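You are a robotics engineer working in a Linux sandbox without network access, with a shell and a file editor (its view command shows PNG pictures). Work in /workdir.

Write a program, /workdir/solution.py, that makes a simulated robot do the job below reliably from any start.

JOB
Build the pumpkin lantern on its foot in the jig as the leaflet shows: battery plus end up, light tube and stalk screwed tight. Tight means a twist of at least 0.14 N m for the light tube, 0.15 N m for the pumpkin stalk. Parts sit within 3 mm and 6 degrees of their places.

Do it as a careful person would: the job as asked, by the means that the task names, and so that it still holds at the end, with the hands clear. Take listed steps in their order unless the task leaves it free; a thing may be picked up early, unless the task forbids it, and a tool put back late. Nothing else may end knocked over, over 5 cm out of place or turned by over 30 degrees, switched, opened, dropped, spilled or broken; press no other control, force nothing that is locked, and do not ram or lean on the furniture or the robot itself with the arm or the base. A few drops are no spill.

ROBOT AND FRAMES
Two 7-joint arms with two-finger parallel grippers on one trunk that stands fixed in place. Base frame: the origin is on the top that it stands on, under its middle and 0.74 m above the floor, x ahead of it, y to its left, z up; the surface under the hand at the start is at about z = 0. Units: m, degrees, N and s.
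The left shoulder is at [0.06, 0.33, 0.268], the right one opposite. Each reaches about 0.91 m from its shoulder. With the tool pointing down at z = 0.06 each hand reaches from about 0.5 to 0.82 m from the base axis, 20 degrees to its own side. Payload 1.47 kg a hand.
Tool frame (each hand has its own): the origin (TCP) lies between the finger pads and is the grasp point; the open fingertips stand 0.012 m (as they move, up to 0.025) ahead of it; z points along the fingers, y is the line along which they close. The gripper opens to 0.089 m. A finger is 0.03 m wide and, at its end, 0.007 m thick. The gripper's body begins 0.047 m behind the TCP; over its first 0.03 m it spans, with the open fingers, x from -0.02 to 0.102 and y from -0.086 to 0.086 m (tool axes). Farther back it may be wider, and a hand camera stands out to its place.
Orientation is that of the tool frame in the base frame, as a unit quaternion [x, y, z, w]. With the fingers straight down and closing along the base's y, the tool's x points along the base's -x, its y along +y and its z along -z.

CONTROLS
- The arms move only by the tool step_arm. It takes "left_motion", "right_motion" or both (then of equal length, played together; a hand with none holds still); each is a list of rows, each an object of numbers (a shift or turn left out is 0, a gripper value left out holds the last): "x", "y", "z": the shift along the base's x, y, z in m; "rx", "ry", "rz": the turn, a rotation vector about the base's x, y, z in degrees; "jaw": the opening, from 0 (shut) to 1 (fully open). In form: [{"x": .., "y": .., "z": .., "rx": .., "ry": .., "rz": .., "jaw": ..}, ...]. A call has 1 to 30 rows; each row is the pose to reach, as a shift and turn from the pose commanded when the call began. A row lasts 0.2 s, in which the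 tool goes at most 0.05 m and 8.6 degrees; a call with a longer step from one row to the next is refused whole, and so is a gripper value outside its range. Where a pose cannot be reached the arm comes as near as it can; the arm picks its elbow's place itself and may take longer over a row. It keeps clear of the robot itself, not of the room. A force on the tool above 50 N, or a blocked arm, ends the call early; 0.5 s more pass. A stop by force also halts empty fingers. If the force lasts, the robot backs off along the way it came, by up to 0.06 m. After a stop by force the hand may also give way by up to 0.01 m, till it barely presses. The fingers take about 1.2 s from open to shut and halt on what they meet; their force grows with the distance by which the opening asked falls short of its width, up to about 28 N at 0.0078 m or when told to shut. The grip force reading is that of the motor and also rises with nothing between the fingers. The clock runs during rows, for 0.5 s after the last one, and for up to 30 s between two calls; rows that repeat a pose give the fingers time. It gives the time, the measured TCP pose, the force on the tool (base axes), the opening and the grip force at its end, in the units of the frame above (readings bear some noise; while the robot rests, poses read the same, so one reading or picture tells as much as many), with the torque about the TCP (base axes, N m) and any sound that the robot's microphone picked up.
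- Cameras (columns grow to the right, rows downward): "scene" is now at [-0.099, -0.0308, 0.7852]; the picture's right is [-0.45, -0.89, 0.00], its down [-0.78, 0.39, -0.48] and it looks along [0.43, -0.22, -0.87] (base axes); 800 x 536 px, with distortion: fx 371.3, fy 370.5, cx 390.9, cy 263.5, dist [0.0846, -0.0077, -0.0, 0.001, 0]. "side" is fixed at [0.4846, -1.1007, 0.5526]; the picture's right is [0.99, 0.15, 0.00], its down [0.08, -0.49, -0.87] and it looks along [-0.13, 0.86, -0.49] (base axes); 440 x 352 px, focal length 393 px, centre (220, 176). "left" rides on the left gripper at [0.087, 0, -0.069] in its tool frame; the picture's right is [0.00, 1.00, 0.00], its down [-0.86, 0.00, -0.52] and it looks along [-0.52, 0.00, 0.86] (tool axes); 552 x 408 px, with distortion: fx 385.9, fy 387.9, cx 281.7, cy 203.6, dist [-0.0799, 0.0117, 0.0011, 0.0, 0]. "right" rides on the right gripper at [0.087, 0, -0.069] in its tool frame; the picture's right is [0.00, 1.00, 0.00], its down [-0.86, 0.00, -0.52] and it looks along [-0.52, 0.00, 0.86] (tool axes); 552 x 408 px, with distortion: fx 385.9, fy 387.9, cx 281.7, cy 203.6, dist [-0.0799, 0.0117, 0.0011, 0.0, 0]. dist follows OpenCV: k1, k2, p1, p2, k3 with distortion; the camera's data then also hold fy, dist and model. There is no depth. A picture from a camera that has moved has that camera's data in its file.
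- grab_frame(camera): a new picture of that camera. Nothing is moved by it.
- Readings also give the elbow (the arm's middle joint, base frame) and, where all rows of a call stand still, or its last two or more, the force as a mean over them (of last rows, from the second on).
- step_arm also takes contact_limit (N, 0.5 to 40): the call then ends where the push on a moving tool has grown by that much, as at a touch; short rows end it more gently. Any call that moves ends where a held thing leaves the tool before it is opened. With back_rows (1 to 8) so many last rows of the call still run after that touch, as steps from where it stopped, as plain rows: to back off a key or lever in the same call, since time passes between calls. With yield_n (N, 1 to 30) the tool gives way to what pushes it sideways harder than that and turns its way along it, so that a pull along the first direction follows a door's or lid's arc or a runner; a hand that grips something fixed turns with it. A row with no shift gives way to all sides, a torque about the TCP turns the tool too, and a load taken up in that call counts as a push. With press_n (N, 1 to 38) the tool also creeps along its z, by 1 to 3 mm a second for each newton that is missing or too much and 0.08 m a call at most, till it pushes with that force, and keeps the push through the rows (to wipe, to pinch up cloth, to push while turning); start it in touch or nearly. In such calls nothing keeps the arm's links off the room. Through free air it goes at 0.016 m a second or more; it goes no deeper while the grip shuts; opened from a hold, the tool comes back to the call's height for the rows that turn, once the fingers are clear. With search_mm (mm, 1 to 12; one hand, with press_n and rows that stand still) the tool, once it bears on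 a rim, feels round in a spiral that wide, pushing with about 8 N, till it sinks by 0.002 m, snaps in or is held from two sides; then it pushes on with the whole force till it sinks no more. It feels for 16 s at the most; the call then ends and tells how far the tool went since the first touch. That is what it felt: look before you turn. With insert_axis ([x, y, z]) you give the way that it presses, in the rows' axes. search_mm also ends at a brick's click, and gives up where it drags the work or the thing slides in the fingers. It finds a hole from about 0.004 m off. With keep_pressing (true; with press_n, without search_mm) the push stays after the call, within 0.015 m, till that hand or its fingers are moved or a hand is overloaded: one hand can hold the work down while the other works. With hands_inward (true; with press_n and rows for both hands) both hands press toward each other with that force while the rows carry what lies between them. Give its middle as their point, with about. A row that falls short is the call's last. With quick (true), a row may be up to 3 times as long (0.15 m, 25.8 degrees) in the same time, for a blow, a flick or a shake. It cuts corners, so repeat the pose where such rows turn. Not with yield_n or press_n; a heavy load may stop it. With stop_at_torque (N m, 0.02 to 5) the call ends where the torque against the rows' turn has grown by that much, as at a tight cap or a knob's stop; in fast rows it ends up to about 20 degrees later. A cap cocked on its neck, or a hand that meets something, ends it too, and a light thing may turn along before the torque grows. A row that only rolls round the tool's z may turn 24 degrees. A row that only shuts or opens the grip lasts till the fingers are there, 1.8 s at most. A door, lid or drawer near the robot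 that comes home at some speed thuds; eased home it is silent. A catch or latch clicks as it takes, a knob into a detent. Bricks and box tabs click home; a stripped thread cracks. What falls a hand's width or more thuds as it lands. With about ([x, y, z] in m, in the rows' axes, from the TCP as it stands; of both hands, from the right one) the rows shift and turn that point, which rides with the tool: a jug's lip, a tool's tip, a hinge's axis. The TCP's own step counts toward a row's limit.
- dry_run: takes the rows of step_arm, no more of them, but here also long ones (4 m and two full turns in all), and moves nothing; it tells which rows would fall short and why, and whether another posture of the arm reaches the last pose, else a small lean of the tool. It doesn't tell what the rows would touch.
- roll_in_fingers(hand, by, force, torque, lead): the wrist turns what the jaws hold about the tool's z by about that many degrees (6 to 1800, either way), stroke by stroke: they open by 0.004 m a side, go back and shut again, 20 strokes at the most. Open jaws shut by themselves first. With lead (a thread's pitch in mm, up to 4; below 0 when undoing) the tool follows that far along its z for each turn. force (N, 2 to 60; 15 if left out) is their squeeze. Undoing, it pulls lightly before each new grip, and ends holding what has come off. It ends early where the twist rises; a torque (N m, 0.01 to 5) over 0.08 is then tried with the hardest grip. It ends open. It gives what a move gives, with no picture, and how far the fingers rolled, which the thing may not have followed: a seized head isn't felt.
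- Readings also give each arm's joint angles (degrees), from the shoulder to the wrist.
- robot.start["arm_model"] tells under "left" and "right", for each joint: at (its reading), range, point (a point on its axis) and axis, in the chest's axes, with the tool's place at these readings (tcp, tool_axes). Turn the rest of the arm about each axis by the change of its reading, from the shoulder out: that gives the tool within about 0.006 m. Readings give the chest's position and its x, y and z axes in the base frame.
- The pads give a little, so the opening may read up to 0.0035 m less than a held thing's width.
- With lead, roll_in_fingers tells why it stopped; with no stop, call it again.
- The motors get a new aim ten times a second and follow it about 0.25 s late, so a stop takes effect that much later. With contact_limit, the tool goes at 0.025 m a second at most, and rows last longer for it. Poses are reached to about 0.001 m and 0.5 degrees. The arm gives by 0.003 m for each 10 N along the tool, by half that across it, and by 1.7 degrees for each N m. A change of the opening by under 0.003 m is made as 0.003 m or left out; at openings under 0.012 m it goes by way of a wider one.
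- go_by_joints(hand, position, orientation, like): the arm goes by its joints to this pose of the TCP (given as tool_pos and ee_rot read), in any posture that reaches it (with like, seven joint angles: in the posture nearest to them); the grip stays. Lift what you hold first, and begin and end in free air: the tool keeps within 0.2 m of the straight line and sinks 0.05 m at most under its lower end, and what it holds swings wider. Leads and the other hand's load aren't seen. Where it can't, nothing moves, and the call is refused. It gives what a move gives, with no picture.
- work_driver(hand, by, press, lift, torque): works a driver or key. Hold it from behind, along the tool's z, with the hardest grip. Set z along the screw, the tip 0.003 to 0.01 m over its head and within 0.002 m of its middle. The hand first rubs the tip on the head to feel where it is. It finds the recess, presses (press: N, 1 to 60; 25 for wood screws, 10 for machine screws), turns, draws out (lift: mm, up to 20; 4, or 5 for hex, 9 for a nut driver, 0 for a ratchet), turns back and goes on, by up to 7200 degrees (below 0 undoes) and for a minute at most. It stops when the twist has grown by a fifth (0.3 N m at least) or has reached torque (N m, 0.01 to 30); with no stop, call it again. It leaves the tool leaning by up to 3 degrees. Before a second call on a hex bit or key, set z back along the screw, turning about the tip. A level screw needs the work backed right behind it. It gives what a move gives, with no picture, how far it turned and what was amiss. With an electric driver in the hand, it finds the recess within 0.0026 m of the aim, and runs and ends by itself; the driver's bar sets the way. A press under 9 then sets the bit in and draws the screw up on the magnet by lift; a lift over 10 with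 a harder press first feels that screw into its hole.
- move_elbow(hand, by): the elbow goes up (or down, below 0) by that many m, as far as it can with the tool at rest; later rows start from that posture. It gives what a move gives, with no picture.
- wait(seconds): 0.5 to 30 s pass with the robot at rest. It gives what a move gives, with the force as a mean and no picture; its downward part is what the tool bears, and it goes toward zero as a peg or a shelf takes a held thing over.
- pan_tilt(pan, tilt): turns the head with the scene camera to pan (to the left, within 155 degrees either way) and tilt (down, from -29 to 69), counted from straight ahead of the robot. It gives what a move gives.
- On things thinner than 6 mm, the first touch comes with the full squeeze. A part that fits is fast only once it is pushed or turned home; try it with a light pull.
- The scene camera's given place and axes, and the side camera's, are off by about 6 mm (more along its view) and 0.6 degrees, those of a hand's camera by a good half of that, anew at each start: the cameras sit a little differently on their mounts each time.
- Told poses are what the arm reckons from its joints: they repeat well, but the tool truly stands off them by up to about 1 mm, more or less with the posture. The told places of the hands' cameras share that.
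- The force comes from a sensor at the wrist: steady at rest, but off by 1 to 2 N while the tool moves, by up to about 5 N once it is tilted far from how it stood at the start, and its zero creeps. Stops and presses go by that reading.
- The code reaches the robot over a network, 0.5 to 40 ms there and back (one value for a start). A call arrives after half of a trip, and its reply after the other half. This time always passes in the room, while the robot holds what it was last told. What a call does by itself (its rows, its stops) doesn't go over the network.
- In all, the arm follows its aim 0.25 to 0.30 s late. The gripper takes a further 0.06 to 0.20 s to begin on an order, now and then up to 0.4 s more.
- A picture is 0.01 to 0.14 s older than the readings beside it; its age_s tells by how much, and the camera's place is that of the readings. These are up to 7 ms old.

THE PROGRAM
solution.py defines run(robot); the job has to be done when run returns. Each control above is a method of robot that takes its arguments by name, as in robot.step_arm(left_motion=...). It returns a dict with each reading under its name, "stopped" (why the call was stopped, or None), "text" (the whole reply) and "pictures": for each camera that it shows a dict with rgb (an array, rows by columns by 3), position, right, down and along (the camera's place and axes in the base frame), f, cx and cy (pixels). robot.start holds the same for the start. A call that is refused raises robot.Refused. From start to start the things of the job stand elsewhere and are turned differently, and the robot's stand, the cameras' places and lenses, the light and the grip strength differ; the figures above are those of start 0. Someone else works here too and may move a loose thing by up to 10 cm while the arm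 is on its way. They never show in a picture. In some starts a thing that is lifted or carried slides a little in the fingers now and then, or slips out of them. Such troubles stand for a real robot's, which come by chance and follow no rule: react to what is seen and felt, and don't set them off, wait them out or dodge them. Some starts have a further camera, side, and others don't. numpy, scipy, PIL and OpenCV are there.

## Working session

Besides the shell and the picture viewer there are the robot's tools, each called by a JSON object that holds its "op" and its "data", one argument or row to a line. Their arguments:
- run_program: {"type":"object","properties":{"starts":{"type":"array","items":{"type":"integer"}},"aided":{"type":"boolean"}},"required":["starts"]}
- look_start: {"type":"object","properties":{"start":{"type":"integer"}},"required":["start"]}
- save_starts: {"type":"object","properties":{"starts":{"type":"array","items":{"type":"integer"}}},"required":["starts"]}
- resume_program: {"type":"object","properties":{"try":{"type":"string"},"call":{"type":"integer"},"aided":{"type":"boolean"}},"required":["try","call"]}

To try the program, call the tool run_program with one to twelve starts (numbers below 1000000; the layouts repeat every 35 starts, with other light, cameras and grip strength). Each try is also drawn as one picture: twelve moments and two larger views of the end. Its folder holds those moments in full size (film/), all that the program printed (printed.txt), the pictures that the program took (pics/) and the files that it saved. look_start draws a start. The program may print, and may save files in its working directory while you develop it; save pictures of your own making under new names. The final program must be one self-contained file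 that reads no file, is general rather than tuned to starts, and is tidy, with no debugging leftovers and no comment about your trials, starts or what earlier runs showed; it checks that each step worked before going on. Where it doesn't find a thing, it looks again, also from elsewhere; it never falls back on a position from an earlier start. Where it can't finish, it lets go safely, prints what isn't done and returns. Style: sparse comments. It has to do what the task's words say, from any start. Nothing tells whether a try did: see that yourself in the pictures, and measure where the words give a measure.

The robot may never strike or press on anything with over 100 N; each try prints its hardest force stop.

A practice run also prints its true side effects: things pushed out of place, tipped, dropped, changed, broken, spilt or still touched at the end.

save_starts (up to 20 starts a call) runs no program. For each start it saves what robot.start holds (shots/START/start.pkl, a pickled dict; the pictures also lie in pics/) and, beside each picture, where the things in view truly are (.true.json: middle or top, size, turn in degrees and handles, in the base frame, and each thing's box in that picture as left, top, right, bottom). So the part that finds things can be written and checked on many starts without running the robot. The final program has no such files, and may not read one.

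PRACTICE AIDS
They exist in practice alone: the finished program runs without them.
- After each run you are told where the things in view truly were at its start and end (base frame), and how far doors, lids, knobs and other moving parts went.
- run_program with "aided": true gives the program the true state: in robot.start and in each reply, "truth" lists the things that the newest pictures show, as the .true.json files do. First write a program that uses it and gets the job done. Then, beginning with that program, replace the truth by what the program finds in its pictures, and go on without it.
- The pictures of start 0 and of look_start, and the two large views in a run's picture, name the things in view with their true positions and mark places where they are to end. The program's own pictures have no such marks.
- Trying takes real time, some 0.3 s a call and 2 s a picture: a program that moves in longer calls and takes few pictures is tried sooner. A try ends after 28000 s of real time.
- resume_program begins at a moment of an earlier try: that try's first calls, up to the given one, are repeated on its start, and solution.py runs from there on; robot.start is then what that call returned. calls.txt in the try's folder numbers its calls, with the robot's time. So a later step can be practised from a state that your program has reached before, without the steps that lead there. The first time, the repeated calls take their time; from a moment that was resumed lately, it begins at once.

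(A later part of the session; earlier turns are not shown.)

```bash
cd /workdir/dev; cat h_hands.py
```

```text
from g_scene import *
#<<<


# ---------------------------------------------------------------- grasps

class Grasp:
    """A tool pose in a part's frame. With a final grasp the part can be assembled."""

    def __init__(self, tips, z, x, width, cost=0.0, final=False):
        R = axes(np.asarray(z, float), np.asarray(x, float))
        self.pose = frame(np.asarray(tips) / 1000 - finger_reach(width / 1000) * R[:, 2], R)
        self.width, self.cost, self.final = width / 1000, cost, final


def round_grasps(width, ways):
    """Grasps all round a part's z axis: (tilt off the axis, x and z of the fingertips' middle, cost, final)."""
    out = []
    for tilt, x, z, cost, final in ways:
        for yaw in range(0, 360, 20):
            R = turn(EZ, yaw)
            lean = R @ turn(EY, -tilt)
            out.append(Grasp(R @ [x, 0, z], -lean[:, 2], lean[:, 0], width, cost, final))
    return out


def leaning(tilts, reach, z, final):
    """Ways of gripping with the lower corner of the fingers at this height, so far past the axis."""
    return [(t, np.sign(t) * (15 * np.cos(np.radians(t)) - reach), z + 15 * np.sin(np.radians(abs(t))), 1.0, final)
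            for t in tilts]


def lobe_grasps():
    out = []
    for end in (1, -1):
        out.append(Grasp([6, 0, 44.6 * end], -end * EZ, -EX, 12, final=True))
        for face, tilt in ((1, 0), (1, 20), (1, 40), (1, -12), (-1, 0), (-1, 20)):
            z = turn(EY, end * face * tilt) @ (face * EX)
            inward = np.cross(z, EY) * -end * face
            corner = np.array([face * (9 if face > 0 else 2.5), 0, (45 + max(-tilt, 0) / 8) * end])
            if tilt > 0:
                corner += [0, 0, -end * 1.0]
            for camera in (1, -1):
                out.append(Grasp(corner - 15 * inward, z, camera * inward, 12, 0.3 - 0.3 * camera + abs(tilt) / 100))
        for side in (1, -1):
            out.append(Grasp([24, 7 * side, 0], side * EY, end * EZ, 19.5, 1.5))
        out.append(Grasp([33, 0, 0], EX, end * EZ, 60, 4.0))
    return out


GRASPS = {
    BATTERY: round_grasps(14, [(0, 0, 34, 0, True), (90, 5, 10, 0, False), (-90, -5, 10, 0.5, False), (180, 0, 16, 0, False)]
                          + leaning((20, 40, 55, -20, -35), 6, 30, True)),
    TUBE: round_grasps(32, [(0, 0, 72, 0, True), (90, 9, 42, 0, False), (-90, -9, 42, 0.3, False), (90, 9, 25, 1, False),
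                            (-90, -9, 25, 1, False), (120, 4, 38, 1, False), (-120, -4, 38, 1, False), (60, 4, 30, 1, False),
                            (-60, -4, 30, 1, False), (90, 9, 80, 3, False), (-90, -9, 80, 3, False)]
                       + leaning((35, 55, -35), 8, 65, False)),
    LOBE: lobe_grasps(),
    CROWN: round_grasps(26, [(0, 0, 15.7, 0, True)] + leaning((20, 40, -20, -35), 5, 15.7, True)),
    LEAF: (round_grasps(22, [(0, 0, 3, 0, True)] + leaning((20, 40, -20, -35), 4, 2.8, True))
           + [Grasp([32, 0, 5], EZ, side * EX, 32) for side in (1, -1)]),
    STALK: round_grasps(23, [(0, 0, 13, 0, True)] + leaning((20, 45, -20, -40), 11, 10, False)
                        + [(135, 0, 11, 1, False), (-135, 0, 11, 1, False)])}


UPWARD = [EZ] + [EZ + 0.5 * heading(a) for a in range(0, 360, 60)]


def backed(T, distance):
    return shifted(T, -distance * T[:3, 2])


def partners(thing):
    """The final grasps that a second hand can take of this held part, the roomiest first."""
    first = inv(thing.pose)
    points = np.vstack([apply(backed(first, d), hand_points(thing.grasp.width + 0.012, 0.008)) for d in (0, 0.02)])
    found = []
    for other in GRASPS[thing.kind]:
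        if other.final and not other.cost:
            boxes = hand_boxes(other.width + 0.014)
            room = min(box_distance(apply(inv(backed(other.pose, d)), points), boxes).min() for d in (0, 0.03))
            aside = abs(other.pose[:3, 1] @ first[:3, 1])
            if room > 0.004:
                found.append((min(room, 0.008) + 0.01 * aside, other))
    return [other for _, other in sorted(found, key=lambda f: -f[0])[:2]]


def serves(thing):
    """Whether the part is held so that it can be assembled."""
    slid = thing.pose @ thing.grasp.pose
    return thing.grasp.final and np.linalg.norm(slid[:3, 3]) < 0.009 and angle(slid[:3, 2], EZ) < 12 and thing.misses < 3


# ---------------------------------------------------------------- handling

class Hands(Scene):
    """Picks parts up, hands them over and puts them down."""

    def way_out(self, hand, T, q, near, wide, ways):
        """A straight way from T to free air: its end and the joints there, or None."""
        steps = np.arange(0, 0.241, 0.01)
        for way in ways:
            tools = np.array([shifted(T, d * unit(way)) for d in steps])
            free = np.flatnonzero((wide.hand_slack(tools) >= 0.002) & (steps > 0.015))
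            if not len(free):
                continue
            tools = tools[:free[0] + 1]
            room = near.hand_slack(tools)
            if room.min() < min(room[0], 0) - 0.002:
                continue
            joints, good = self.arms[hand].solve(tools, np.tile(q, (len(tools), 1)))
            if good.all() and np.abs(np.diff(joints, axis=0)).max() < 0.15 and wide.slack(joints[-1])[0] >= -0.005:
                return tools[-1], joints[-1]
        return None

    def withdraw(self, hand, skip=(), back=True):
        """Takes the hand straight out into free air, along its own axis or upward."""
        T, q = self.tool(hand), self.joints(hand)
        wide = self.space(hand)
        if wide.slack(q)[0] >= 0:
            return
        near = self.space(hand, load=None, skip=skip, margin=0.002, floor=0.001)
        ways = [-T[:3, 2], EZ - T[:3, 2], EZ][::1 if back else -1]
        first = shifted(T, 0.035 * ways[0])
        out = self.way_out(hand, T, q, near, wide, ways)
        later = out or self.way_out(hand, first, q, near, wide, UPWARD)
        for goal in [out[0]] if out else [first, later[0] if later else shifted(first, 0.03 * EZ)]:
            reply = self.line(hand, goal, 0.015)
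            if reply["stopped"]:
                raise Trouble(f"the {hand} hand stopped on its way out: {reply['stopped']}")

    def plan_pick(self, thing, hands):
        """The cheapest (hand, grasp, opening, pose in free air, joints there) from which the work can go on."""
        kind, options = thing.kind, []
        grasps = [g for g in GRASPS[kind] if (thing.pose @ g.pose)[2, 2] < -0.45]
        idle = {hand: self.aside(OTHER[hand], thing.centre()) for hand in hands}
        for hand in hands:
            for spare, extra in ((0.014, 0), (0.007, 2)):
                for width in {g.width for g in grasps}:
                    group = [g for g in grasps if g.width == width]
                    tools = np.array([thing.pose @ g.pose for g in group])
                    costs = np.array([extra + g.cost + 1.5 * (not g.final) + (angle(T[:3, 2], -EZ) / 35) ** 2
                                      + 3 * sum(h == hand and gap(T, U)[0] < 0.02 and gap(T, U)[1] < 30 for h, U in thing.tried)
                                      for g, T in zip(group, tools)])
                    near = self.space(hand, width + spare, None, (thing,), idle[hand], margin=0.003, floor=0.0005)
                    costs += 60 * np.maximum(0.01 - near.near_hand(tools, near.points, np.zeros(len(near.points))), 0)
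                    options += [(cost, hand, group[i], width + spare, q, near) for cost, i, q in self.ranked(hand, tools, near, costs)]
                if sum(o[1] == hand for o in options) > 30:
                    break
        options.sort(key=lambda o: o[0] + 3 * np.linalg.norm(thing.centre() - self.arms[o[1]].shoulder))
        wide = {(hand, opening): self.space(hand, opening, None, other=idle[hand]) for hand, opening in {(o[1], o[3]) for o in options}}
        for _, hand, grasp, opening, q, near in options[:40]:
            T = thing.pose @ grasp.pose
            if near.hand_slack([backed(T, d) for d in (0.012, 0.024, 0.035)]).min() >= -0.001:
                out = self.way_out(hand, backed(T, 0.035), q, near, wide[hand, opening], [-T[:3, 2]] + UPWARD)
                if out:
                    return (hand, grasp, opening, *out)
        return None

    def close_in(self, hand, goal, limit=8):
        """The last stretch to a grasp, ending at a touch."""
        reply = self.line(hand, goal, 0.005, contact_limit=limit)
        if reply["stopped"] and gap(self.tool(hand), goal)[0] > 0.0025:
            raise Trouble(f"the {hand} hand met something: {reply['stopped']}")

    def grip(self, hand, width):
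        got = self.jaw(hand, 0)
        log("grip", hand, got, self.state[hand + "_gripper_force"])  # DBG
        if not width - 0.0055 < got < width + 0.003:
            self.jaw(hand, max(got, width) + 0.01)
            raise Trouble(f"the {hand} hand closed to {got * 1000:.0f} mm, not {width * 1000:.0f} mm")

    def inspect(self, hand, thing, azimuth):
        """A close picture of a part, from about this azimuth."""
        self.make_room(hand, thing.centre())
        choices = [(d, azimuth + a, s, abs(abs(a) - 60) / 60 + abs(s - 28) / 20 + 8 * d)
                   for d in (0.23, 0.29, 0.36) for a in range(-180, 180, 30) for s in (15, 28, 45)]
        solids = cKDTree(np.vstack([self.solids["mast"], self.solids["leaflet"]]
                                   + [apply(t.pose, t.kind.points) for t in self.things if t.placed]))
        eyes = np.array([(self.view_pose(hand, thing.centre(), *c[:3]) @ self.camera[hand])[:3, 3] for c in choices])
        sight = solids.query(np.linspace(thing.centre(), eyes, 30)[3:], distance_upper_bound=0.05)[0].min(0)
        pic = self.view(hand, thing.centre(), [(*c[:3], c[3] + 150 * max(0.035 - s, 0)) for c, s in zip(choices, sight)])
        if pic is None:
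            raise Trouble(f"the {hand} hand cannot look at the {thing.kind.name}")
        self.observe([pic])
        return pic

    def hold(self, hand, thing, pose, grasp):
        """Notes that this hand has gripped the part at this pose; the pads centre it."""
        held = inv(self.tool(hand)) @ pose
        thing.pose, thing.grasp = shifted(held, -(held @ grasp.pose)[1, 3] * EY), grasp
        thing.misses, thing.tried, self.held[hand] = 0, [], thing

    def pick(self, thing, plan):
        """Looks at a loose part, picks it up and gives the hand."""
        kind = thing.kind
        nearest = sorted(HANDS, key=lambda h: np.linalg.norm(thing.centre() - self.arms[h].shoulder))
        hand = plan[0] if plan else nearest[thing.misses // 2 % 2]
        thing.misses += 1
        pics = [self.inspect(hand, thing, bearing(-plan[3][:3, 0]) if plan else 100 * thing.misses)]
        for _ in range(3):
            if thing not in self.things:
                raise Trouble(f"the {kind.name} is not where it was")
            plan = self.plan_pick(thing, [hand])
            if plan is None and len(pics) == 1:
                pics.append(self.inspect(hand, thing, bearing(pics[0].pose[:3, 2])))
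                self.observe(pics[::-1])
                continue
            if plan is None or self.cover(thing) and thing.misses < 3:
                break
            _, grasp, opening, above, q = plan
            planned = thing.pose @ grasp.pose
            thing.tried.append((hand, planned))
            self.make_room(hand, thing.centre())
            self.jaw(hand, opening)
            if not self.travel(hand, above, q):
                continue
            if self.line(hand, backed(planned, 0.035))["stopped"]:
                raise Trouble(f"the {hand} hand met something over the {kind.name}")
            pics = [self.picture(hand), pics[0]]
            self.observe(pics)
            LOG.append(("pick", self.state["t"], kind, [bare(p) for p in pics], thing.pose, None, None, None))  # DBG
            if thing in self.things:
                goal = self.nearest_grasp(thing, grasp, planned)
                distance, degrees = gap(goal, planned)
                near = self.space(hand, opening, None, (thing,), margin=0.001, floor=0)
                log("pick", kind.name, hand, f"q{thing.quality:.2f} d{distance * 1000:.1f} a{degrees:.1f} tilt{angle(goal[:3, 2], -EZ):.0f} w{grasp.width}", grasp.final, thing.centre(), near.hand_slack([goal, backed(goal, 0.015)]) * 1000, self.versus(thing))  # DBG
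                if distance < 0.012 and degrees < 15 and near.hand_slack([goal, backed(goal, 0.015)]).min() >= 0:
                    self.line(hand, backed(goal, 0.025))
                    self.close_in(hand, goal)
                    self.grip(hand, grasp.width)
                    self.things.remove(thing)
                    self.hold(hand, thing, thing.pose, grasp)
                    self.withdraw(hand, back=False)
                    return hand
            self.withdraw(hand)
        raise Trouble(f"no way was found to grip the {kind.name}")

    def nearest_grasp(self, thing, grasp, planned):
        """The grasp on the part as it is seen now, with the part's frame turned so that it is nearest to the plan."""
        wanted = planned @ inv(grasp.pose)
        if thing.kind is LOBE:
            turns = [np.eye(4), frame(R=turn(EX, 180))]
        elif thing.kind is LEAF:
            turns = [np.eye(4)]
        else:
            turns = [flat(0, 0, bearing(thing.pose[:3, :3].T @ wanted[:3, 0]))]
        same = min((thing.pose @ T for T in turns), key=lambda T: gap(T, wanted)[1])
        if thing.kind is not STALK:
            thing.pose = same
        return same @ grasp.pose

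    def measure(self, pics, holder):
        """The part that the holder has, as the pictures show it. It may have slid and swung between the pads."""
        thing, tool = self.held[holder], self.tool(holder)
        kind, pads = thing.kind, backed(tool, 0.008 - finger_reach(thing.grasp.width))
        for pic in pics:
            self.screen(pic, thing)
        sigma = np.array([0.004, 0.0012, 0.004, 0.02, 0.12, 0.15 if kind in (LEAF, STALK) else 0.03])
        sigma += 0 if pics[0].hand == holder else np.repeat([0.001, 0.01], 3)
        seen = fit(kind, pics, tool @ thing.pose, pads, sigma)
        if seen.quality < 0.75 and len(pics) > 1:
            slides = np.stack(np.meshgrid(np.linspace(-0.012, 0.012, 7), 0, np.linspace(-0.012, 0.02, 9), 0,
                                          np.radians(np.arange(-84, 85, 6)), 0), -1).reshape(-1, 6)
            poses = np.array([moved(tool @ thing.pose, pads, d) for d in slides])
            score = likeness(kind, pics, poses) - 0.002 * np.linalg.norm(slides / sigma, axis=1)
            guess = shaken(kind, pics, poses[score.argmax()], pads, sigma / 2, self.rng)
            seen = max(seen, fit(kind, pics, guess, pads, sigma), key=lambda t: t.quality)
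        d = inv(pads) @ seen.pose @ inv(tool @ thing.pose) @ pads  # DBG
        LOG.append(("held", self.state["t"], kind, [bare(p) for p in pics], seen.pose, pads, tool @ thing.pose, sigma))  # DBG
        log("held", kind.name, holder, [p.hand[0] for p in pics], f"q{seen.quality:.2f} s{seen.shown:.2f}", d[:3, 3] * 1000, np.degrees(rotvec(d[:3, :3])), self.versus(seen))  # DBG
        return seen

    def side_view(self, hand):
        """The other hand's picture of what this hand holds, if it can get one."""
        centre = apply(self.tool(hand), self.held[hand].centre())
        across, leaflet = bearing(self.tool(hand)[:3, 1]), bearing(self.leaflet[:3, 3] - centre)
        pic = self.view(OTHER[hand], centre, [
            (d, across + a, s, abs(wrap(a, 180)) / 25 + abs(s - 65) / 20 + 8 * d + 2 * (abs(wrap(across + a - leaflet)) < 45))
            for d in (0.24, 0.3, 0.37) for a in range(0, 360, 20) for s in (45, 60, 75)])
        self.make_room(hand, centre)
        return [pic] if pic else []

    def examine(self, hand):
        """Measures how the part lies in the hand, in doubt with both cameras."""
        thing = self.held[hand]
        seen, pics = None, []
        if thing.kind is not TUBE and not thing.misses:
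            pics = [self.picture(hand)]
            seen = self.measure(pics, hand)
            slide, swing = gap(self.tool(hand) @ thing.pose, seen.pose)
        if seen is None or seen.quality < 0.65 or slide > 0.008 or swing > 8:
            pics = self.side_view(hand)
            seen = self.measure([self.picture(hand)] + pics, hand)
        if seen.quality < 0.4:
            raise Trouble(f"the {thing.kind.name} is not seen in the {hand} hand")
        thing.pose = inv(self.tool(hand)) @ seen.pose

    def plan_handover(self, giver):
        """The giver's pose and joints, the taker's grasp, and its pose and joints in free air."""
        taker, thing = OTHER[giver], self.held[giver]
        across = np.sign(self.arms[taker].shoulder[1]) * 90
        foot = self.foot[giver][:3, 3]
        spots = np.array([(x, y, z) for x in (0.2, 0.28, 0.36, 0.44) for y in np.arange(-0.24, 0.25, 0.08) for z in (0.14, 0.2)])
        spot_costs = 6 * spots[:, 2] + 25 * np.maximum(0.22 - np.linalg.norm((spots - foot)[:, :2], axis=1), 0) + 2 * abs(spots[:, 1])
        gives, takes, costs, grasps = [], [], [], []
        for grasp in partners(thing):
            second = thing.pose @ grasp.pose
            lateral = unit(EZ - second[:3, 2])
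            down = -EX if second[2, 2] < -0.9 else EZ
            local = frame(apply(thing.pose, thing.kind.centre), axes(lateral, down))
            for azimuth, lean, pitch in np.stack(np.meshgrid([-40, -20, 0, 20, 40], [0, 30, 55], [-25, 0, 25]), -1).reshape(-1, 3):
                R = turn(EZ, azimuth) @ turn(EY, -lean) @ turn(EX, pitch) @ axes(heading(across), -EZ)
                for spot, cost in zip(spots, spot_costs):
                    gives.append(frame(spot, R) @ inv(local))
                    takes.append(backed(gives[-1] @ second, 0.09))
                    costs.append(cost + (abs(azimuth) + lean + abs(pitch)) / 80)
                    grasps.append(grasp)
        if not gives:
            return None
        order = np.argsort(costs + self.rng.uniform(0, 2, len(costs)))
        mine = self.space(giver, other=self.folded(taker))
        theirs = self.space(taker, 0.05, None, ("held",), self.folded(giver))
        gives, takes, costs = np.array(gives), np.array(takes), np.array(costs)
        for chunk in np.split(order, range(150, len(order), 150))[:8]:
            chunk = chunk[(mine.hand_slack(gives[chunk]) >= 0) & (theirs.hand_slack(takes[chunk]) >= 0)]
            best = [{i: (cost, q) for cost, i, q in self.ranked(hand, tools[chunk], space)[::-1]} if len(chunk) else {}
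                    for hand, tools, space in ((giver, gives, mine), (taker, takes, theirs))]
            for i in sorted(set(best[0]) & set(best[1]), key=lambda i: costs[chunk[i]] + best[0][i][0] + best[1][i][0])[:6]:
                k, grasp = chunk[i], grasps[chunk[i]]
                tools = np.array([backed(takes[k], -d) for d in np.linspace(0, 0.09, 4)])
                q, good = self.arms[taker].solve(tools, np.tile(best[1][i][1], (4, 1)))
                near = self.space(taker, grasp.width + 0.014, None, ("held",), (best[0][i][1], gives[k], self.width(giver)), margin=0.002)
                if good.all() and np.abs(q[0] - q[-1]).max() < 0.6 and near.slack(q).min() >= 0:
                    return gives[k], best[0][i][1], grasp, takes[k], q[0]
        return None

    def hand_over(self, giver):
        """Passes the part to the other hand, which takes it with a final grasp; False if there is no way."""
        taker, thing = OTHER[giver], self.held[giver]
        plan = self.plan_handover(giver)
        if plan is None or not self.travel(giver, *plan[:2]):
            return False
        grasp, wait, q = plan[2:]
        self.jaw(taker, grasp.width + 0.014)
        if not self.travel(taker, wait, q, self.space(taker, margin=0.012)):
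            return False
        for _ in range(2):
            seen = self.measure([self.picture(taker), self.picture(giver)], giver)
            if seen.quality < 0.4:
                raise Trouble(f"the {thing.kind.name} is not seen in the {giver} hand")
            slid = gap(self.tool(giver) @ thing.pose, seen.pose)
            if slid[0] > 0.012 or slid[1] > 10:
                thing.pose = inv(self.tool(giver)) @ seen.pose
                raise Trouble(f"the {thing.kind.name} has slid in the {giver} hand")
            goal = self.nearest_grasp(seen, grasp, wait)
            if self.line(taker, backed(goal, 0.025))["stopped"]:
                raise Trouble("the hands met")
            if seen.quality > 0.7:
                break
        self.close_in(taker, goal, 5)
        self.grip(taker, grasp.width)
        log("forces", self.force(giver), self.force(taker))  # DBG
        self.jaw(giver, thing.grasp.width + 0.012)
        self.held[giver] = None
        self.hold(taker, thing, seen.pose, grasp)
        self.line(giver, backed(self.tool(giver), 0.06))
        return True

    def put_down(self, hand):
        """Sets the part down on a free spot, in the best way of resting that this grasp allows."""
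        thing = self.held[hand]
        kind = thing.kind
        near = self.space(hand, self.width(hand) + 0.012, None, margin=0.01, floor=0.0005)
        spots = apply(self.leaflet, [(x, y, 0) for x in np.arange(-0.42, 0.43, 0.03) for y in np.arange(-0.54, -0.13, 0.03)])
        room = near.tree.query(spots + 0.02 * EZ)[0] - kind.radius
        costs = (40 * np.maximum(0.07 - room, 0) + 20 * np.maximum(0.2 - np.linalg.norm(spots - self.foot[hand][:3, 3], axis=1), 0)
                 + 20 * np.maximum(0.22 - spots[:, 0], 0) + 2 * np.linalg.norm(spots - self.tool(hand)[:3, 3], axis=1))
        best = [i for i in np.argsort(costs) if room[i] > 0.015][:10]
        for rest in kind.rests:
            spins = [np.eye(4), frame(R=turn(EX, 180))] if kind is LOBE else [flat(0, 0, a) for a in range(0, 360, 5 if kind is not LEAF else 360)]
            rest = min((rest @ S for S in spins), key=lambda T: (T @ inv(thing.pose))[2, 2])
            poses = [flat(*spots[i, :2], yaw) @ rest for i in best for yaw in range(0, 360, 45)]
            if not poses or (rest @ inv(thing.pose))[2, 2] > -0.45:
                continue
            for _, i, q in self.ranked(hand, np.array(poses) @ inv(thing.pose), near, np.repeat(costs[best], 8))[:5]:
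                out = self.way_out(hand, poses[i] @ inv(thing.pose), q, near, self.space(hand), [EZ])
                if out and self.travel(hand, *out):
                    self.attempt(self.examine, hand)
                    goal = poses[i] @ inv(thing.pose)
                    self.line(hand, shifted(goal, (out[0][2, 3] - goal[2, 3]) * EZ))
                    self.line(hand, shifted(goal, -0.006 * EZ), 0.005, contact_limit=2.5)
                    self.let_go(hand)
                    self.withdraw(hand, (thing,))
                    return True
        return False

    def let_go(self, hand, spare=0.012):
        thing, self.held[hand] = self.held[hand], None
        thing.pose = self.tool(hand) @ thing.pose
        self.things.append(thing)
        self.jaw(hand, thing.grasp.width + spare)
        return thing

    def loose(self, kind):
        return [t for t in self.things if t.kind is kind and not t.placed]

    def neighbours(self, thing):
        """The loose parts round this one, the nearest first."""
        tree = cKDTree(apply(thing.pose, thing.kind.points))
        rooms = {t: tree.query(apply(t.pose, t.kind.points))[0].min() for t in self.things if t is not thing and not t.placed}
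        return [t for t in sorted(rooms, key=rooms.get) if rooms[t] < 0.04]

    def cover(self, thing):
        """A loose part that lies on this one, or None."""
        mine = apply(thing.pose, thing.kind.points)
        for other in self.neighbours(thing):
            theirs = apply(other.pose, other.kind.points)
            distance, i = cKDTree(mine[:, :2]).query(theirs[:, :2])
            over = distance < 0.002
            if over.sum() > 12 and (theirs[over, 2] - mine[i[over], 2]).mean() > 0.005:
                return other
        return None

    def choose(self, kind):
        """The part to pick up next and a plan for it: one of this kind, or else one that is in its way."""
        foot = self.foot["left"][:3, 3]
        wanted = sorted(self.loose(kind), key=lambda t: np.linalg.norm(t.centre() - foot) + 0.3 * t.misses - 0.5 * t.quality)
        free = [t for t in wanted if not self.cover(t)]
        for thing in free + [u for t in wanted if t.misses for u in self.neighbours(t) if not self.cover(u)] + wanted:
            plan = self.plan_pick(thing, HANDS)
            if plan:
                return thing, plan
        return min(wanted, key=lambda t: t.misses), None

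    def fetch(self, kind):
        """Gets a part of this kind into a hand with a final grasp, and gives that hand."""
        for _ in range(5):
            hand = next((h for h in HANDS if self.held[h]), None)
            if hand is None:
                if not self.survey(lambda: bool(self.loose(kind))):
                    raise Trouble(f"no loose {kind.name} was found")
                hand = self.pick(*self.choose(kind))
            if self.held[hand].kind is kind:
                if serves(self.held[hand]):
                    return hand
                if self.hand_over(hand):
                    return OTHER[hand]
            if not self.put_down(hand):
                break
        raise Trouble(f"the {kind.name} could not be taken in a way that serves")
```

```bash
cd /workdir/dev; cat i_job.py dbg_tail.py
```

```text
from h_hands import *
#<<<


# ---------------------------------------------------------------- the lantern

ORDER = (BATTERY, TUBE, LOBE, CROWN, LEAF, STALK)
# The height of each part's origin over the foot's underside where it meets a rim, and where it sits.
MEETS = {BATTERY: 0.032, TUBE: 0.032, LOBE: 0.074, CROWN: 0.152, LEAF: 0.152, STALK: 0.152}
SITS = {BATTERY: 0.004, TUBE: 0.0185, LOBE: 0.06, CROWN: 0.107, LEAF: 0.1313, STALK: 0.1393}
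# Pitch and length of each thread in mm, and the twist to tighten it with in N m.
THREADS = {TUBE: (2.0, 6.0, 0.21), STALK: (1.25, 7.1, 0.22)}


class Job(Hands):
    """Puts the parts on the foot in the leaflet's order."""

    unsure = None

    def placed(self, kind):
        return [t for t in self.things if t.kind is kind and t.placed]

    def due(self):
        return [kind for kind in ORDER if len(self.placed(kind)) < kind.count]

    def places(self, hand):
        """The poses in which the part in this hand may sit."""
        thing = self.held[hand]
        foot = self.foot[hand] @ flat(0, 0, 0, SITS[thing.kind])
        if thing.kind is not LOBE:
            return [foot @ flat(0, 0, a) for a in range(0, 360, 360 if thing.kind is LEAF else 30)]
        slots = [foot @ flat(0, 0, a) @ frame(SLOT_RADIUS * EX, turn(EX, 180 * (thing.pose[2, 2] > 0))) for a in range(0, 360, 60)]
        return [T for T in slots if all(gap(T, t.pose)[0] > 0.015 for t in self.placed(LOBE))]

    def hover(self, hand):
        """Carries the part to free air over a place for it, and gives that place."""
        thing = self.held[hand]
        self.make_room(hand, self.foot[hand][:3, 3])
        near = self.space(hand, self.width(hand) + 0.006, None, ("foot", "wood"), margin=-0.001, floor=0.01)
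        places = self.places(hand)
        for _, i, q in self.ranked(hand, np.array(places) @ inv(thing.pose), near)[:30]:
            out = self.way_out(hand, places[i] @ inv(thing.pose), q, near, self.space(hand), [EZ])
            if out and self.travel(hand, *out):
                return places[i]
        raise Trouble(f"the {thing.kind.name} cannot be brought to its place")

    def bring(self, hand):
        """Lowers the part to just over its place, and gives that place."""
        thing = self.held[hand]
        kind, place, assumed = thing.kind, self.hover(hand), thing.pose
        self.examine(hand)
        if not serves(thing):
            raise Trouble(f"the {kind.name} has slid in the {hand} hand")
        if gap(assumed, thing.pose)[0] > 0.006:
            place = self.hover(hand)
        held = self.tool(hand) @ thing.pose
        if kind not in (LOBE, LEAF):
            place = place @ flat(0, 0, bearing(place[:3, :3].T @ held[:3, 0]))
        goal = place @ inv(thing.pose)
        self.line(hand, shifted(goal, (held[2, 3] - place[2, 3]) * EZ))
        if self.line(hand, shifted(goal, (MEETS[kind] - SITS[kind] + 0.006) * EZ), 0.005, contact_limit=5)["stopped"]:
            self.say(hand, "early", place)  # DBG
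            raise Trouble(f"the {kind.name} met something above its place")
        return place

    def insert(self, hand, place):
        """Lowers the part till it sits or meets its thread, and feels for the way where it bears on a rim."""
        kind = self.held[hand].kind
        goal = shifted(place @ inv(self.held[hand].pose), THREADS.get(kind, (0, 0))[1] / 1000 * EZ)
        rim = MEETS[kind] - SITS[kind]
        for k in range(9 if kind is LOBE else 4):
            if k > 1 and kind is LOBE and self.tool(hand)[2, 3] - goal[2, 3] > rim / 2:
                aside = 0.001 * np.sqrt(k - 1) * heading(137.5 * k)
                self.line(hand, shifted(goal, aside + (rim + 0.002) * EZ), 0.003)
            elif k % 2 and kind is not LOBE:
                self.call("step_arm", **{hand + "_motion": [{"z": 0}] * 5}, press_n=8, search_mm=3 + k, insert_axis=[0, 0, -1])
                self.say(hand, "felt", place)  # DBG
            deep = frame([*self.tool(hand)[:2, 3], goal[2, 3] - 0.008], goal[:3, :3])
            reply = self.line(hand, deep, 0.004, contact_limit=10 if kind is LOBE and k < 2 else 7)
            self.say(hand, "down", place)  # DBG
            short = self.tool(hand)[2, 3] - goal[2, 3]
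            if not reply["stopped"] and self.force(hand)[2] < 3:
                raise Trouble(f"the {kind.name} met nothing at its place")
            if short < 0.003 or kind is TUBE and k == 1 and short < rim:
                return
        raise Trouble(f"the {kind.name} does not go into its place")

    def say(self, hand, what, place=None):  # DBG
        base = self.foot[hand] if place is None else place  # DBG
        p = (inv(base) @ self.tool(hand) @ (self.held[hand].pose if self.held[hand] else np.eye(4)))[:3, 3]  # DBG
        extra = [l[:110] for l in self.state["text"].split("\n") if not l.startswith(("left", "right", "chest", "head", "t:", "stopped", "truth"))]  # DBG
        log(what, hand, p * 1000, "F", self.force(hand), "M", np.array(self.state[hand + "_moment"]), self.width(hand), bool(self.state["stopped"]), extra)  # DBG

    def roll(self, hand, kind, degrees):
        """Turns a threaded part by up to so many degrees, below 0 to undo it; gives why it stopped before."""
        pitch, _, torque = THREADS[kind]
        sense, left = int(np.sign(degrees)), abs(degrees)
        while left > 30:
            reply = self.call("roll_in_fingers", hand=hand, by=sense * min(1800, left), force=20,
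                              torque=torque if sense > 0 else 2 * torque, lead=sense * pitch)
            self.say(hand, "roll")  # DBG
            if reply["stopped"]:
                return reply["stopped"]
            left -= max(abs(reply["fingers rolled"]), 180)
        return ""

    def feel_top(self, hand, top):
        """By how much the shut fingertips find the top of the lantern higher than this point."""
        R = self.tool(hand)[:3, :3]
        goal = frame(top + finger_reach(0) * EZ, axes(-EZ, R[:, 0]))
        self.line(hand, shifted(self.tool(hand), (goal[2, 3] + 0.016 - self.tool(hand)[2, 3]) * EZ), 0.015)
        self.jaw(hand, 0)
        self.line(hand, shifted(goal, -0.005 * EZ), 0.004, contact_limit=3)
        return self.tool(hand)[2, 3] - goal[2, 3]

    def screw(self, hand, place):
        """Screws the part tight and feels that it is down; else takes it off again."""
        thing = self.held[hand]
        kind, here = thing.kind, self.tool(hand)
        pitch, length, _ = THREADS[kind]
        degrees = 360 * int(length / pitch + 3)
        start = here @ thing.pose
        coaxial = frame([*start[:2, 3], start[2, 3] + thing.grasp.pose[2, 3]], axes(-EZ, here[:3, 0]))
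        self.held[hand] = None
        if gap(here, coaxial)[0] > 0.002 or gap(here, coaxial)[1] > 2:
            log("recentre", gap(here, coaxial))  # DBG
            self.jaw(hand, thing.grasp.width + 0.008)
            self.line(hand, coaxial, 0.002)
        thing.pose, thing.placed = place, True
        self.things.append(thing)
        self.unsure = f"the {kind.name} is caught on its thread"
        tight = "rose to the torque" in self.roll(hand, kind, degrees)
        grip = self.tool(hand)
        self.jaw(hand, thing.grasp.width + 0.012)
        proud = self.feel_top(hand, apply(place, kind.shape.vertices[:, 2].max() * EZ))
        log("proud", proud * 1000, tight)  # DBG
        self.line(hand, shifted(self.tool(hand), 0.01 * EZ))
        if tight and abs(proud) < 0.0025:
            self.unsure = None
            return
        if proud > -0.004:
            self.jaw(hand, thing.grasp.width + 0.012)
            self.line(hand, grip, 0.005, contact_limit=6)
            if "come off" not in self.roll(hand, kind, -degrees - 720):
                raise Trouble(self.unsure)
            thing.pose, thing.placed, self.held[hand] = inv(coaxial) @ start, False, thing
        self.things.remove(thing)
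        self.unsure = None
        raise Trouble(f"the {kind.name} did not screw down")

    def review(self, hand):
        """Looks at the lantern, and strikes off the parts that do not show in their places."""
        parts = [t for t in self.things if t.placed]
        top = apply(self.foot[hand], 0.6 * max(SITS[t.kind] for t in parts) * EZ)
        tree = {t: cKDTree(np.vstack([apply(u.pose, u.kind.points) for u in parts if u is not t] + [self.solids["foot"]])) for t in parts}
        out, doubtful = bearing(top - self.arms[hand].shoulder), [t for t in parts if t.kind not in THREADS]
        for azimuth in (0, 120, 240):
            pic = self.view(hand, top, [(d, out + azimuth + a, s, abs(a) / 60 + abs(s - 20) / 20 + 5 * d)
                                        for d in (0.26, 0.32) for a in range(-180, 180, 30) for s in (12, 20, 30)])
            if pic is None:
                break
            shares = {t: self.showing(pic, t, tree[t]) for t in doubtful}
            log("review", [(t.kind.name, round(float(s), 2)) for t, s in shares.items()])  # DBG
            doubtful = [t for t in doubtful if shares[t] < 0.6]
            if not doubtful:
                return
        if pic:
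            self.things = [t for t in self.things if t not in doubtful]
            raise Trouble("not in its place: " + ", ".join(t.kind.name for t in doubtful))

    @staticmethod
    def showing(pic, thing, others):
        """The share of a part's visible surface that has its colour; 1 if it is covered."""
        kind = thing.kind
        points, normals = apply(thing.pose, kind.points), kind.normals @ thing.pose[:3, :3].T
        toward, px = unit(pic.pose[:3, 3] - points), pic.project(points)
        sight = points + np.arange(0.002, 0.12, 0.003)[:, None, None] * toward
        clear = (((normals * toward).sum(1) > 0.25) & (others.query(sight, distance_upper_bound=0.005)[0].min(0) > 0.0035)
                 & pic.inside(px) & (sample(pic.hidden, px) == 0))
        right = np.concatenate([sample(soft(pic, name), px)[which & clear] for name, which in kind.colours(kind.points)])
        return right.mean() if len(right) > 8 else 1.0

    def add(self, kind):
        hand = self.fetch(kind)
        place = self.bring(hand)
        self.insert(hand, place)
        if kind in THREADS:
            self.screw(hand, place)
        else:
            thing = self.let_go(hand, 0.006)
            thing.pose, thing.placed = place, True
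        self.withdraw(hand, self.placed(kind), back=False)
        if kind is TUBE:
            self.remeasure_foot()
        elif kind not in self.due():
            self.review(hand)

    def recover(self):
        """Brings both hands back into free air."""
        for hand in sorted(HANDS, key=lambda h: self.held[h] is not None):
            if not self.held[hand] and self.width(hand) > 0.002 and self.state[hand + "_gripper_force"] > 5:
                self.jaw(hand, self.width(hand) + 0.012)
            if self.held[hand]:
                self.held[hand].misses += 1
            self.withdraw(hand, back=not self.held[hand])

    def prepare(self):
        self.settle()
        self.survey(lambda: all(sum(t.quality > k.least + 0.15 for t in self.loose(k)) >= k.count for k in KINDS), 1)
        self.floor = 0.075

    def build(self):
        failures = 0 if any(self.attempt(self.prepare) for _ in range(3)) else np.inf
        while self.due() and not self.unsure and failures < 9:
            left = sum(not t.placed for t in self.things)  # DBG
            log("=== add", self.due()[0].name, left)  # DBG
            if self.attempt(self.add, self.due()[0]):
                failures = 0
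            else:
                failures += 1
                self.attempt(self.recover)
        for hand in HANDS:
            if self.held[hand]:
                self.attempt(self.put_down, hand)
            self.attempt(self.make_room, OTHER[hand], self.foot.get(hand, frame(0.35 * EX))[:3, 3])
        undone = [self.unsure] * bool(self.unsure) + [f"the {kind.name} is not on" for kind in self.due()]
        print("Not done: " + "; ".join(undone) if undone else "The lantern is built.")


def run(robot):
    Job(robot).build()
import pickle, traceback, time, copy
OBJ = {('k', k.name): k for k in KINDS}; OBJ.update({('g', k.name, i): g for k in KINDS for i, g in enumerate(GRASPS[k])}); IDS = {id(v): k for k, v in OBJ.items()}
def plain(o):
    if id(o) in IDS: return ('OBJ', IDS[id(o)])
    if isinstance(o, (Thing, Picture)): return (type(o).__name__, id(o), {k: plain(v) for k, v in o.__dict__.items() if k != 'cache'})
    if isinstance(o, dict): return {k: plain(v) for k, v in o.items()}
    if isinstance(o, list): return [plain(v) for v in o]
    if isinstance(o, tuple): return ('tuple', [plain(v) for v in o])
    return o
def snapshot(job, step, why):
    log('TROUBLE', step.__name__, why, '|', ' < '.join(f'{f.name}:{f.lineno}' for f in traceback.extract_tb(why.__traceback__)[:0:-1]) if why else '')
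    d = {k: v for k, v in job.__dict__.items() if k not in ('robot', 'cells', 'arms', 'state')}
    d['state'] = {k: v for k, v in job.state.items() if k != 'pictures'}
    d['LOG'] = list(LOG)[-6:]
    pickle.dump(plain(d), open(f'snap_{NOW[0]:04.0f}.pkl' if why else 'end.pkl', 'wb'))
Job.snapshot = snapshot
def run(robot):
    t0 = time.time(); job = Job(robot); job.build()
    log('cpu', time.process_time(), 'wall', t0 % 1e4, time.time() - t0, 'MB', resource.getrusage(0).ru_maxrss // 1024); snapshot(job, run, None)

def versus(job, seen):
    V = seen.kind.shape.vertices; c = apply(seen.pose, (V.min(0) + V.max(0)) / 2)
    ts = [t for t in getattr(job, 'truth', None) or [] if seen.kind.name in t['name']]
    if not ts: return ''
    t = min(ts, key=lambda t: np.linalg.norm(c - t['centre']))
    return f"| err {(c - t['centre']) * 1000} tilt {angle(seen.pose[:3, 2], EZ):.0f}/{t['tilt']}"
Job.versus = versus

PRESS = ['']
def trace(job, name, arguments, reply):
    press = ''.join(l for l in reply['text'].split('\n') if 'hardest press' in l)
    if name != 'wait':
        print(f"{NOW[0]:.1f}", name, arguments.get('hand', ''), *[np.degrees(job.joints(h)).round().astype(int).tolist() for h in HANDS], np.round(arguments.get('like', [])).astype(int).tolist(), file=open('moves.txt', 'a'))
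    if press != PRESS[0]: PRESS[0] = press; log('PRESS', name, press)
Job.trace = trace
def rich(o, seen):
    if isinstance(o, tuple):
        if o[0] == 'OBJ': return OBJ.get(o[1])
        if o[0] == 'tuple': return tuple(rich(v, seen) for v in o[1])
        if o[1] not in seen:
            c = {'Thing': Thing, 'Picture': Picture}[o[0]]; x = seen[o[1]] = c.__new__(c); x.__dict__.update(rich(o[2], seen))
            if c is Picture: x.cache = {}
        return seen[o[1]]
    if isinstance(o, dict): return {k: rich(v, seen) for k, v in o.items()}
    if isinstance(o, list): return [rich(v, seen) for v in o]
    return o
def resumed(robot, snap):
    d = rich(pickle.load(open('/workdir/runs/' + snap, 'rb')), {}); d.pop('LOG'); st = d.pop('state'); st.update(robot.start)
    st['pictures'] = {h: robot.grab_frame(camera=h)['pictures'][h] for h in HANDS}
    class W:
        start = st
        def __getattr__(s, k): return getattr(robot, k)
    job = Job(W()); job.__dict__.update(d); return job
```

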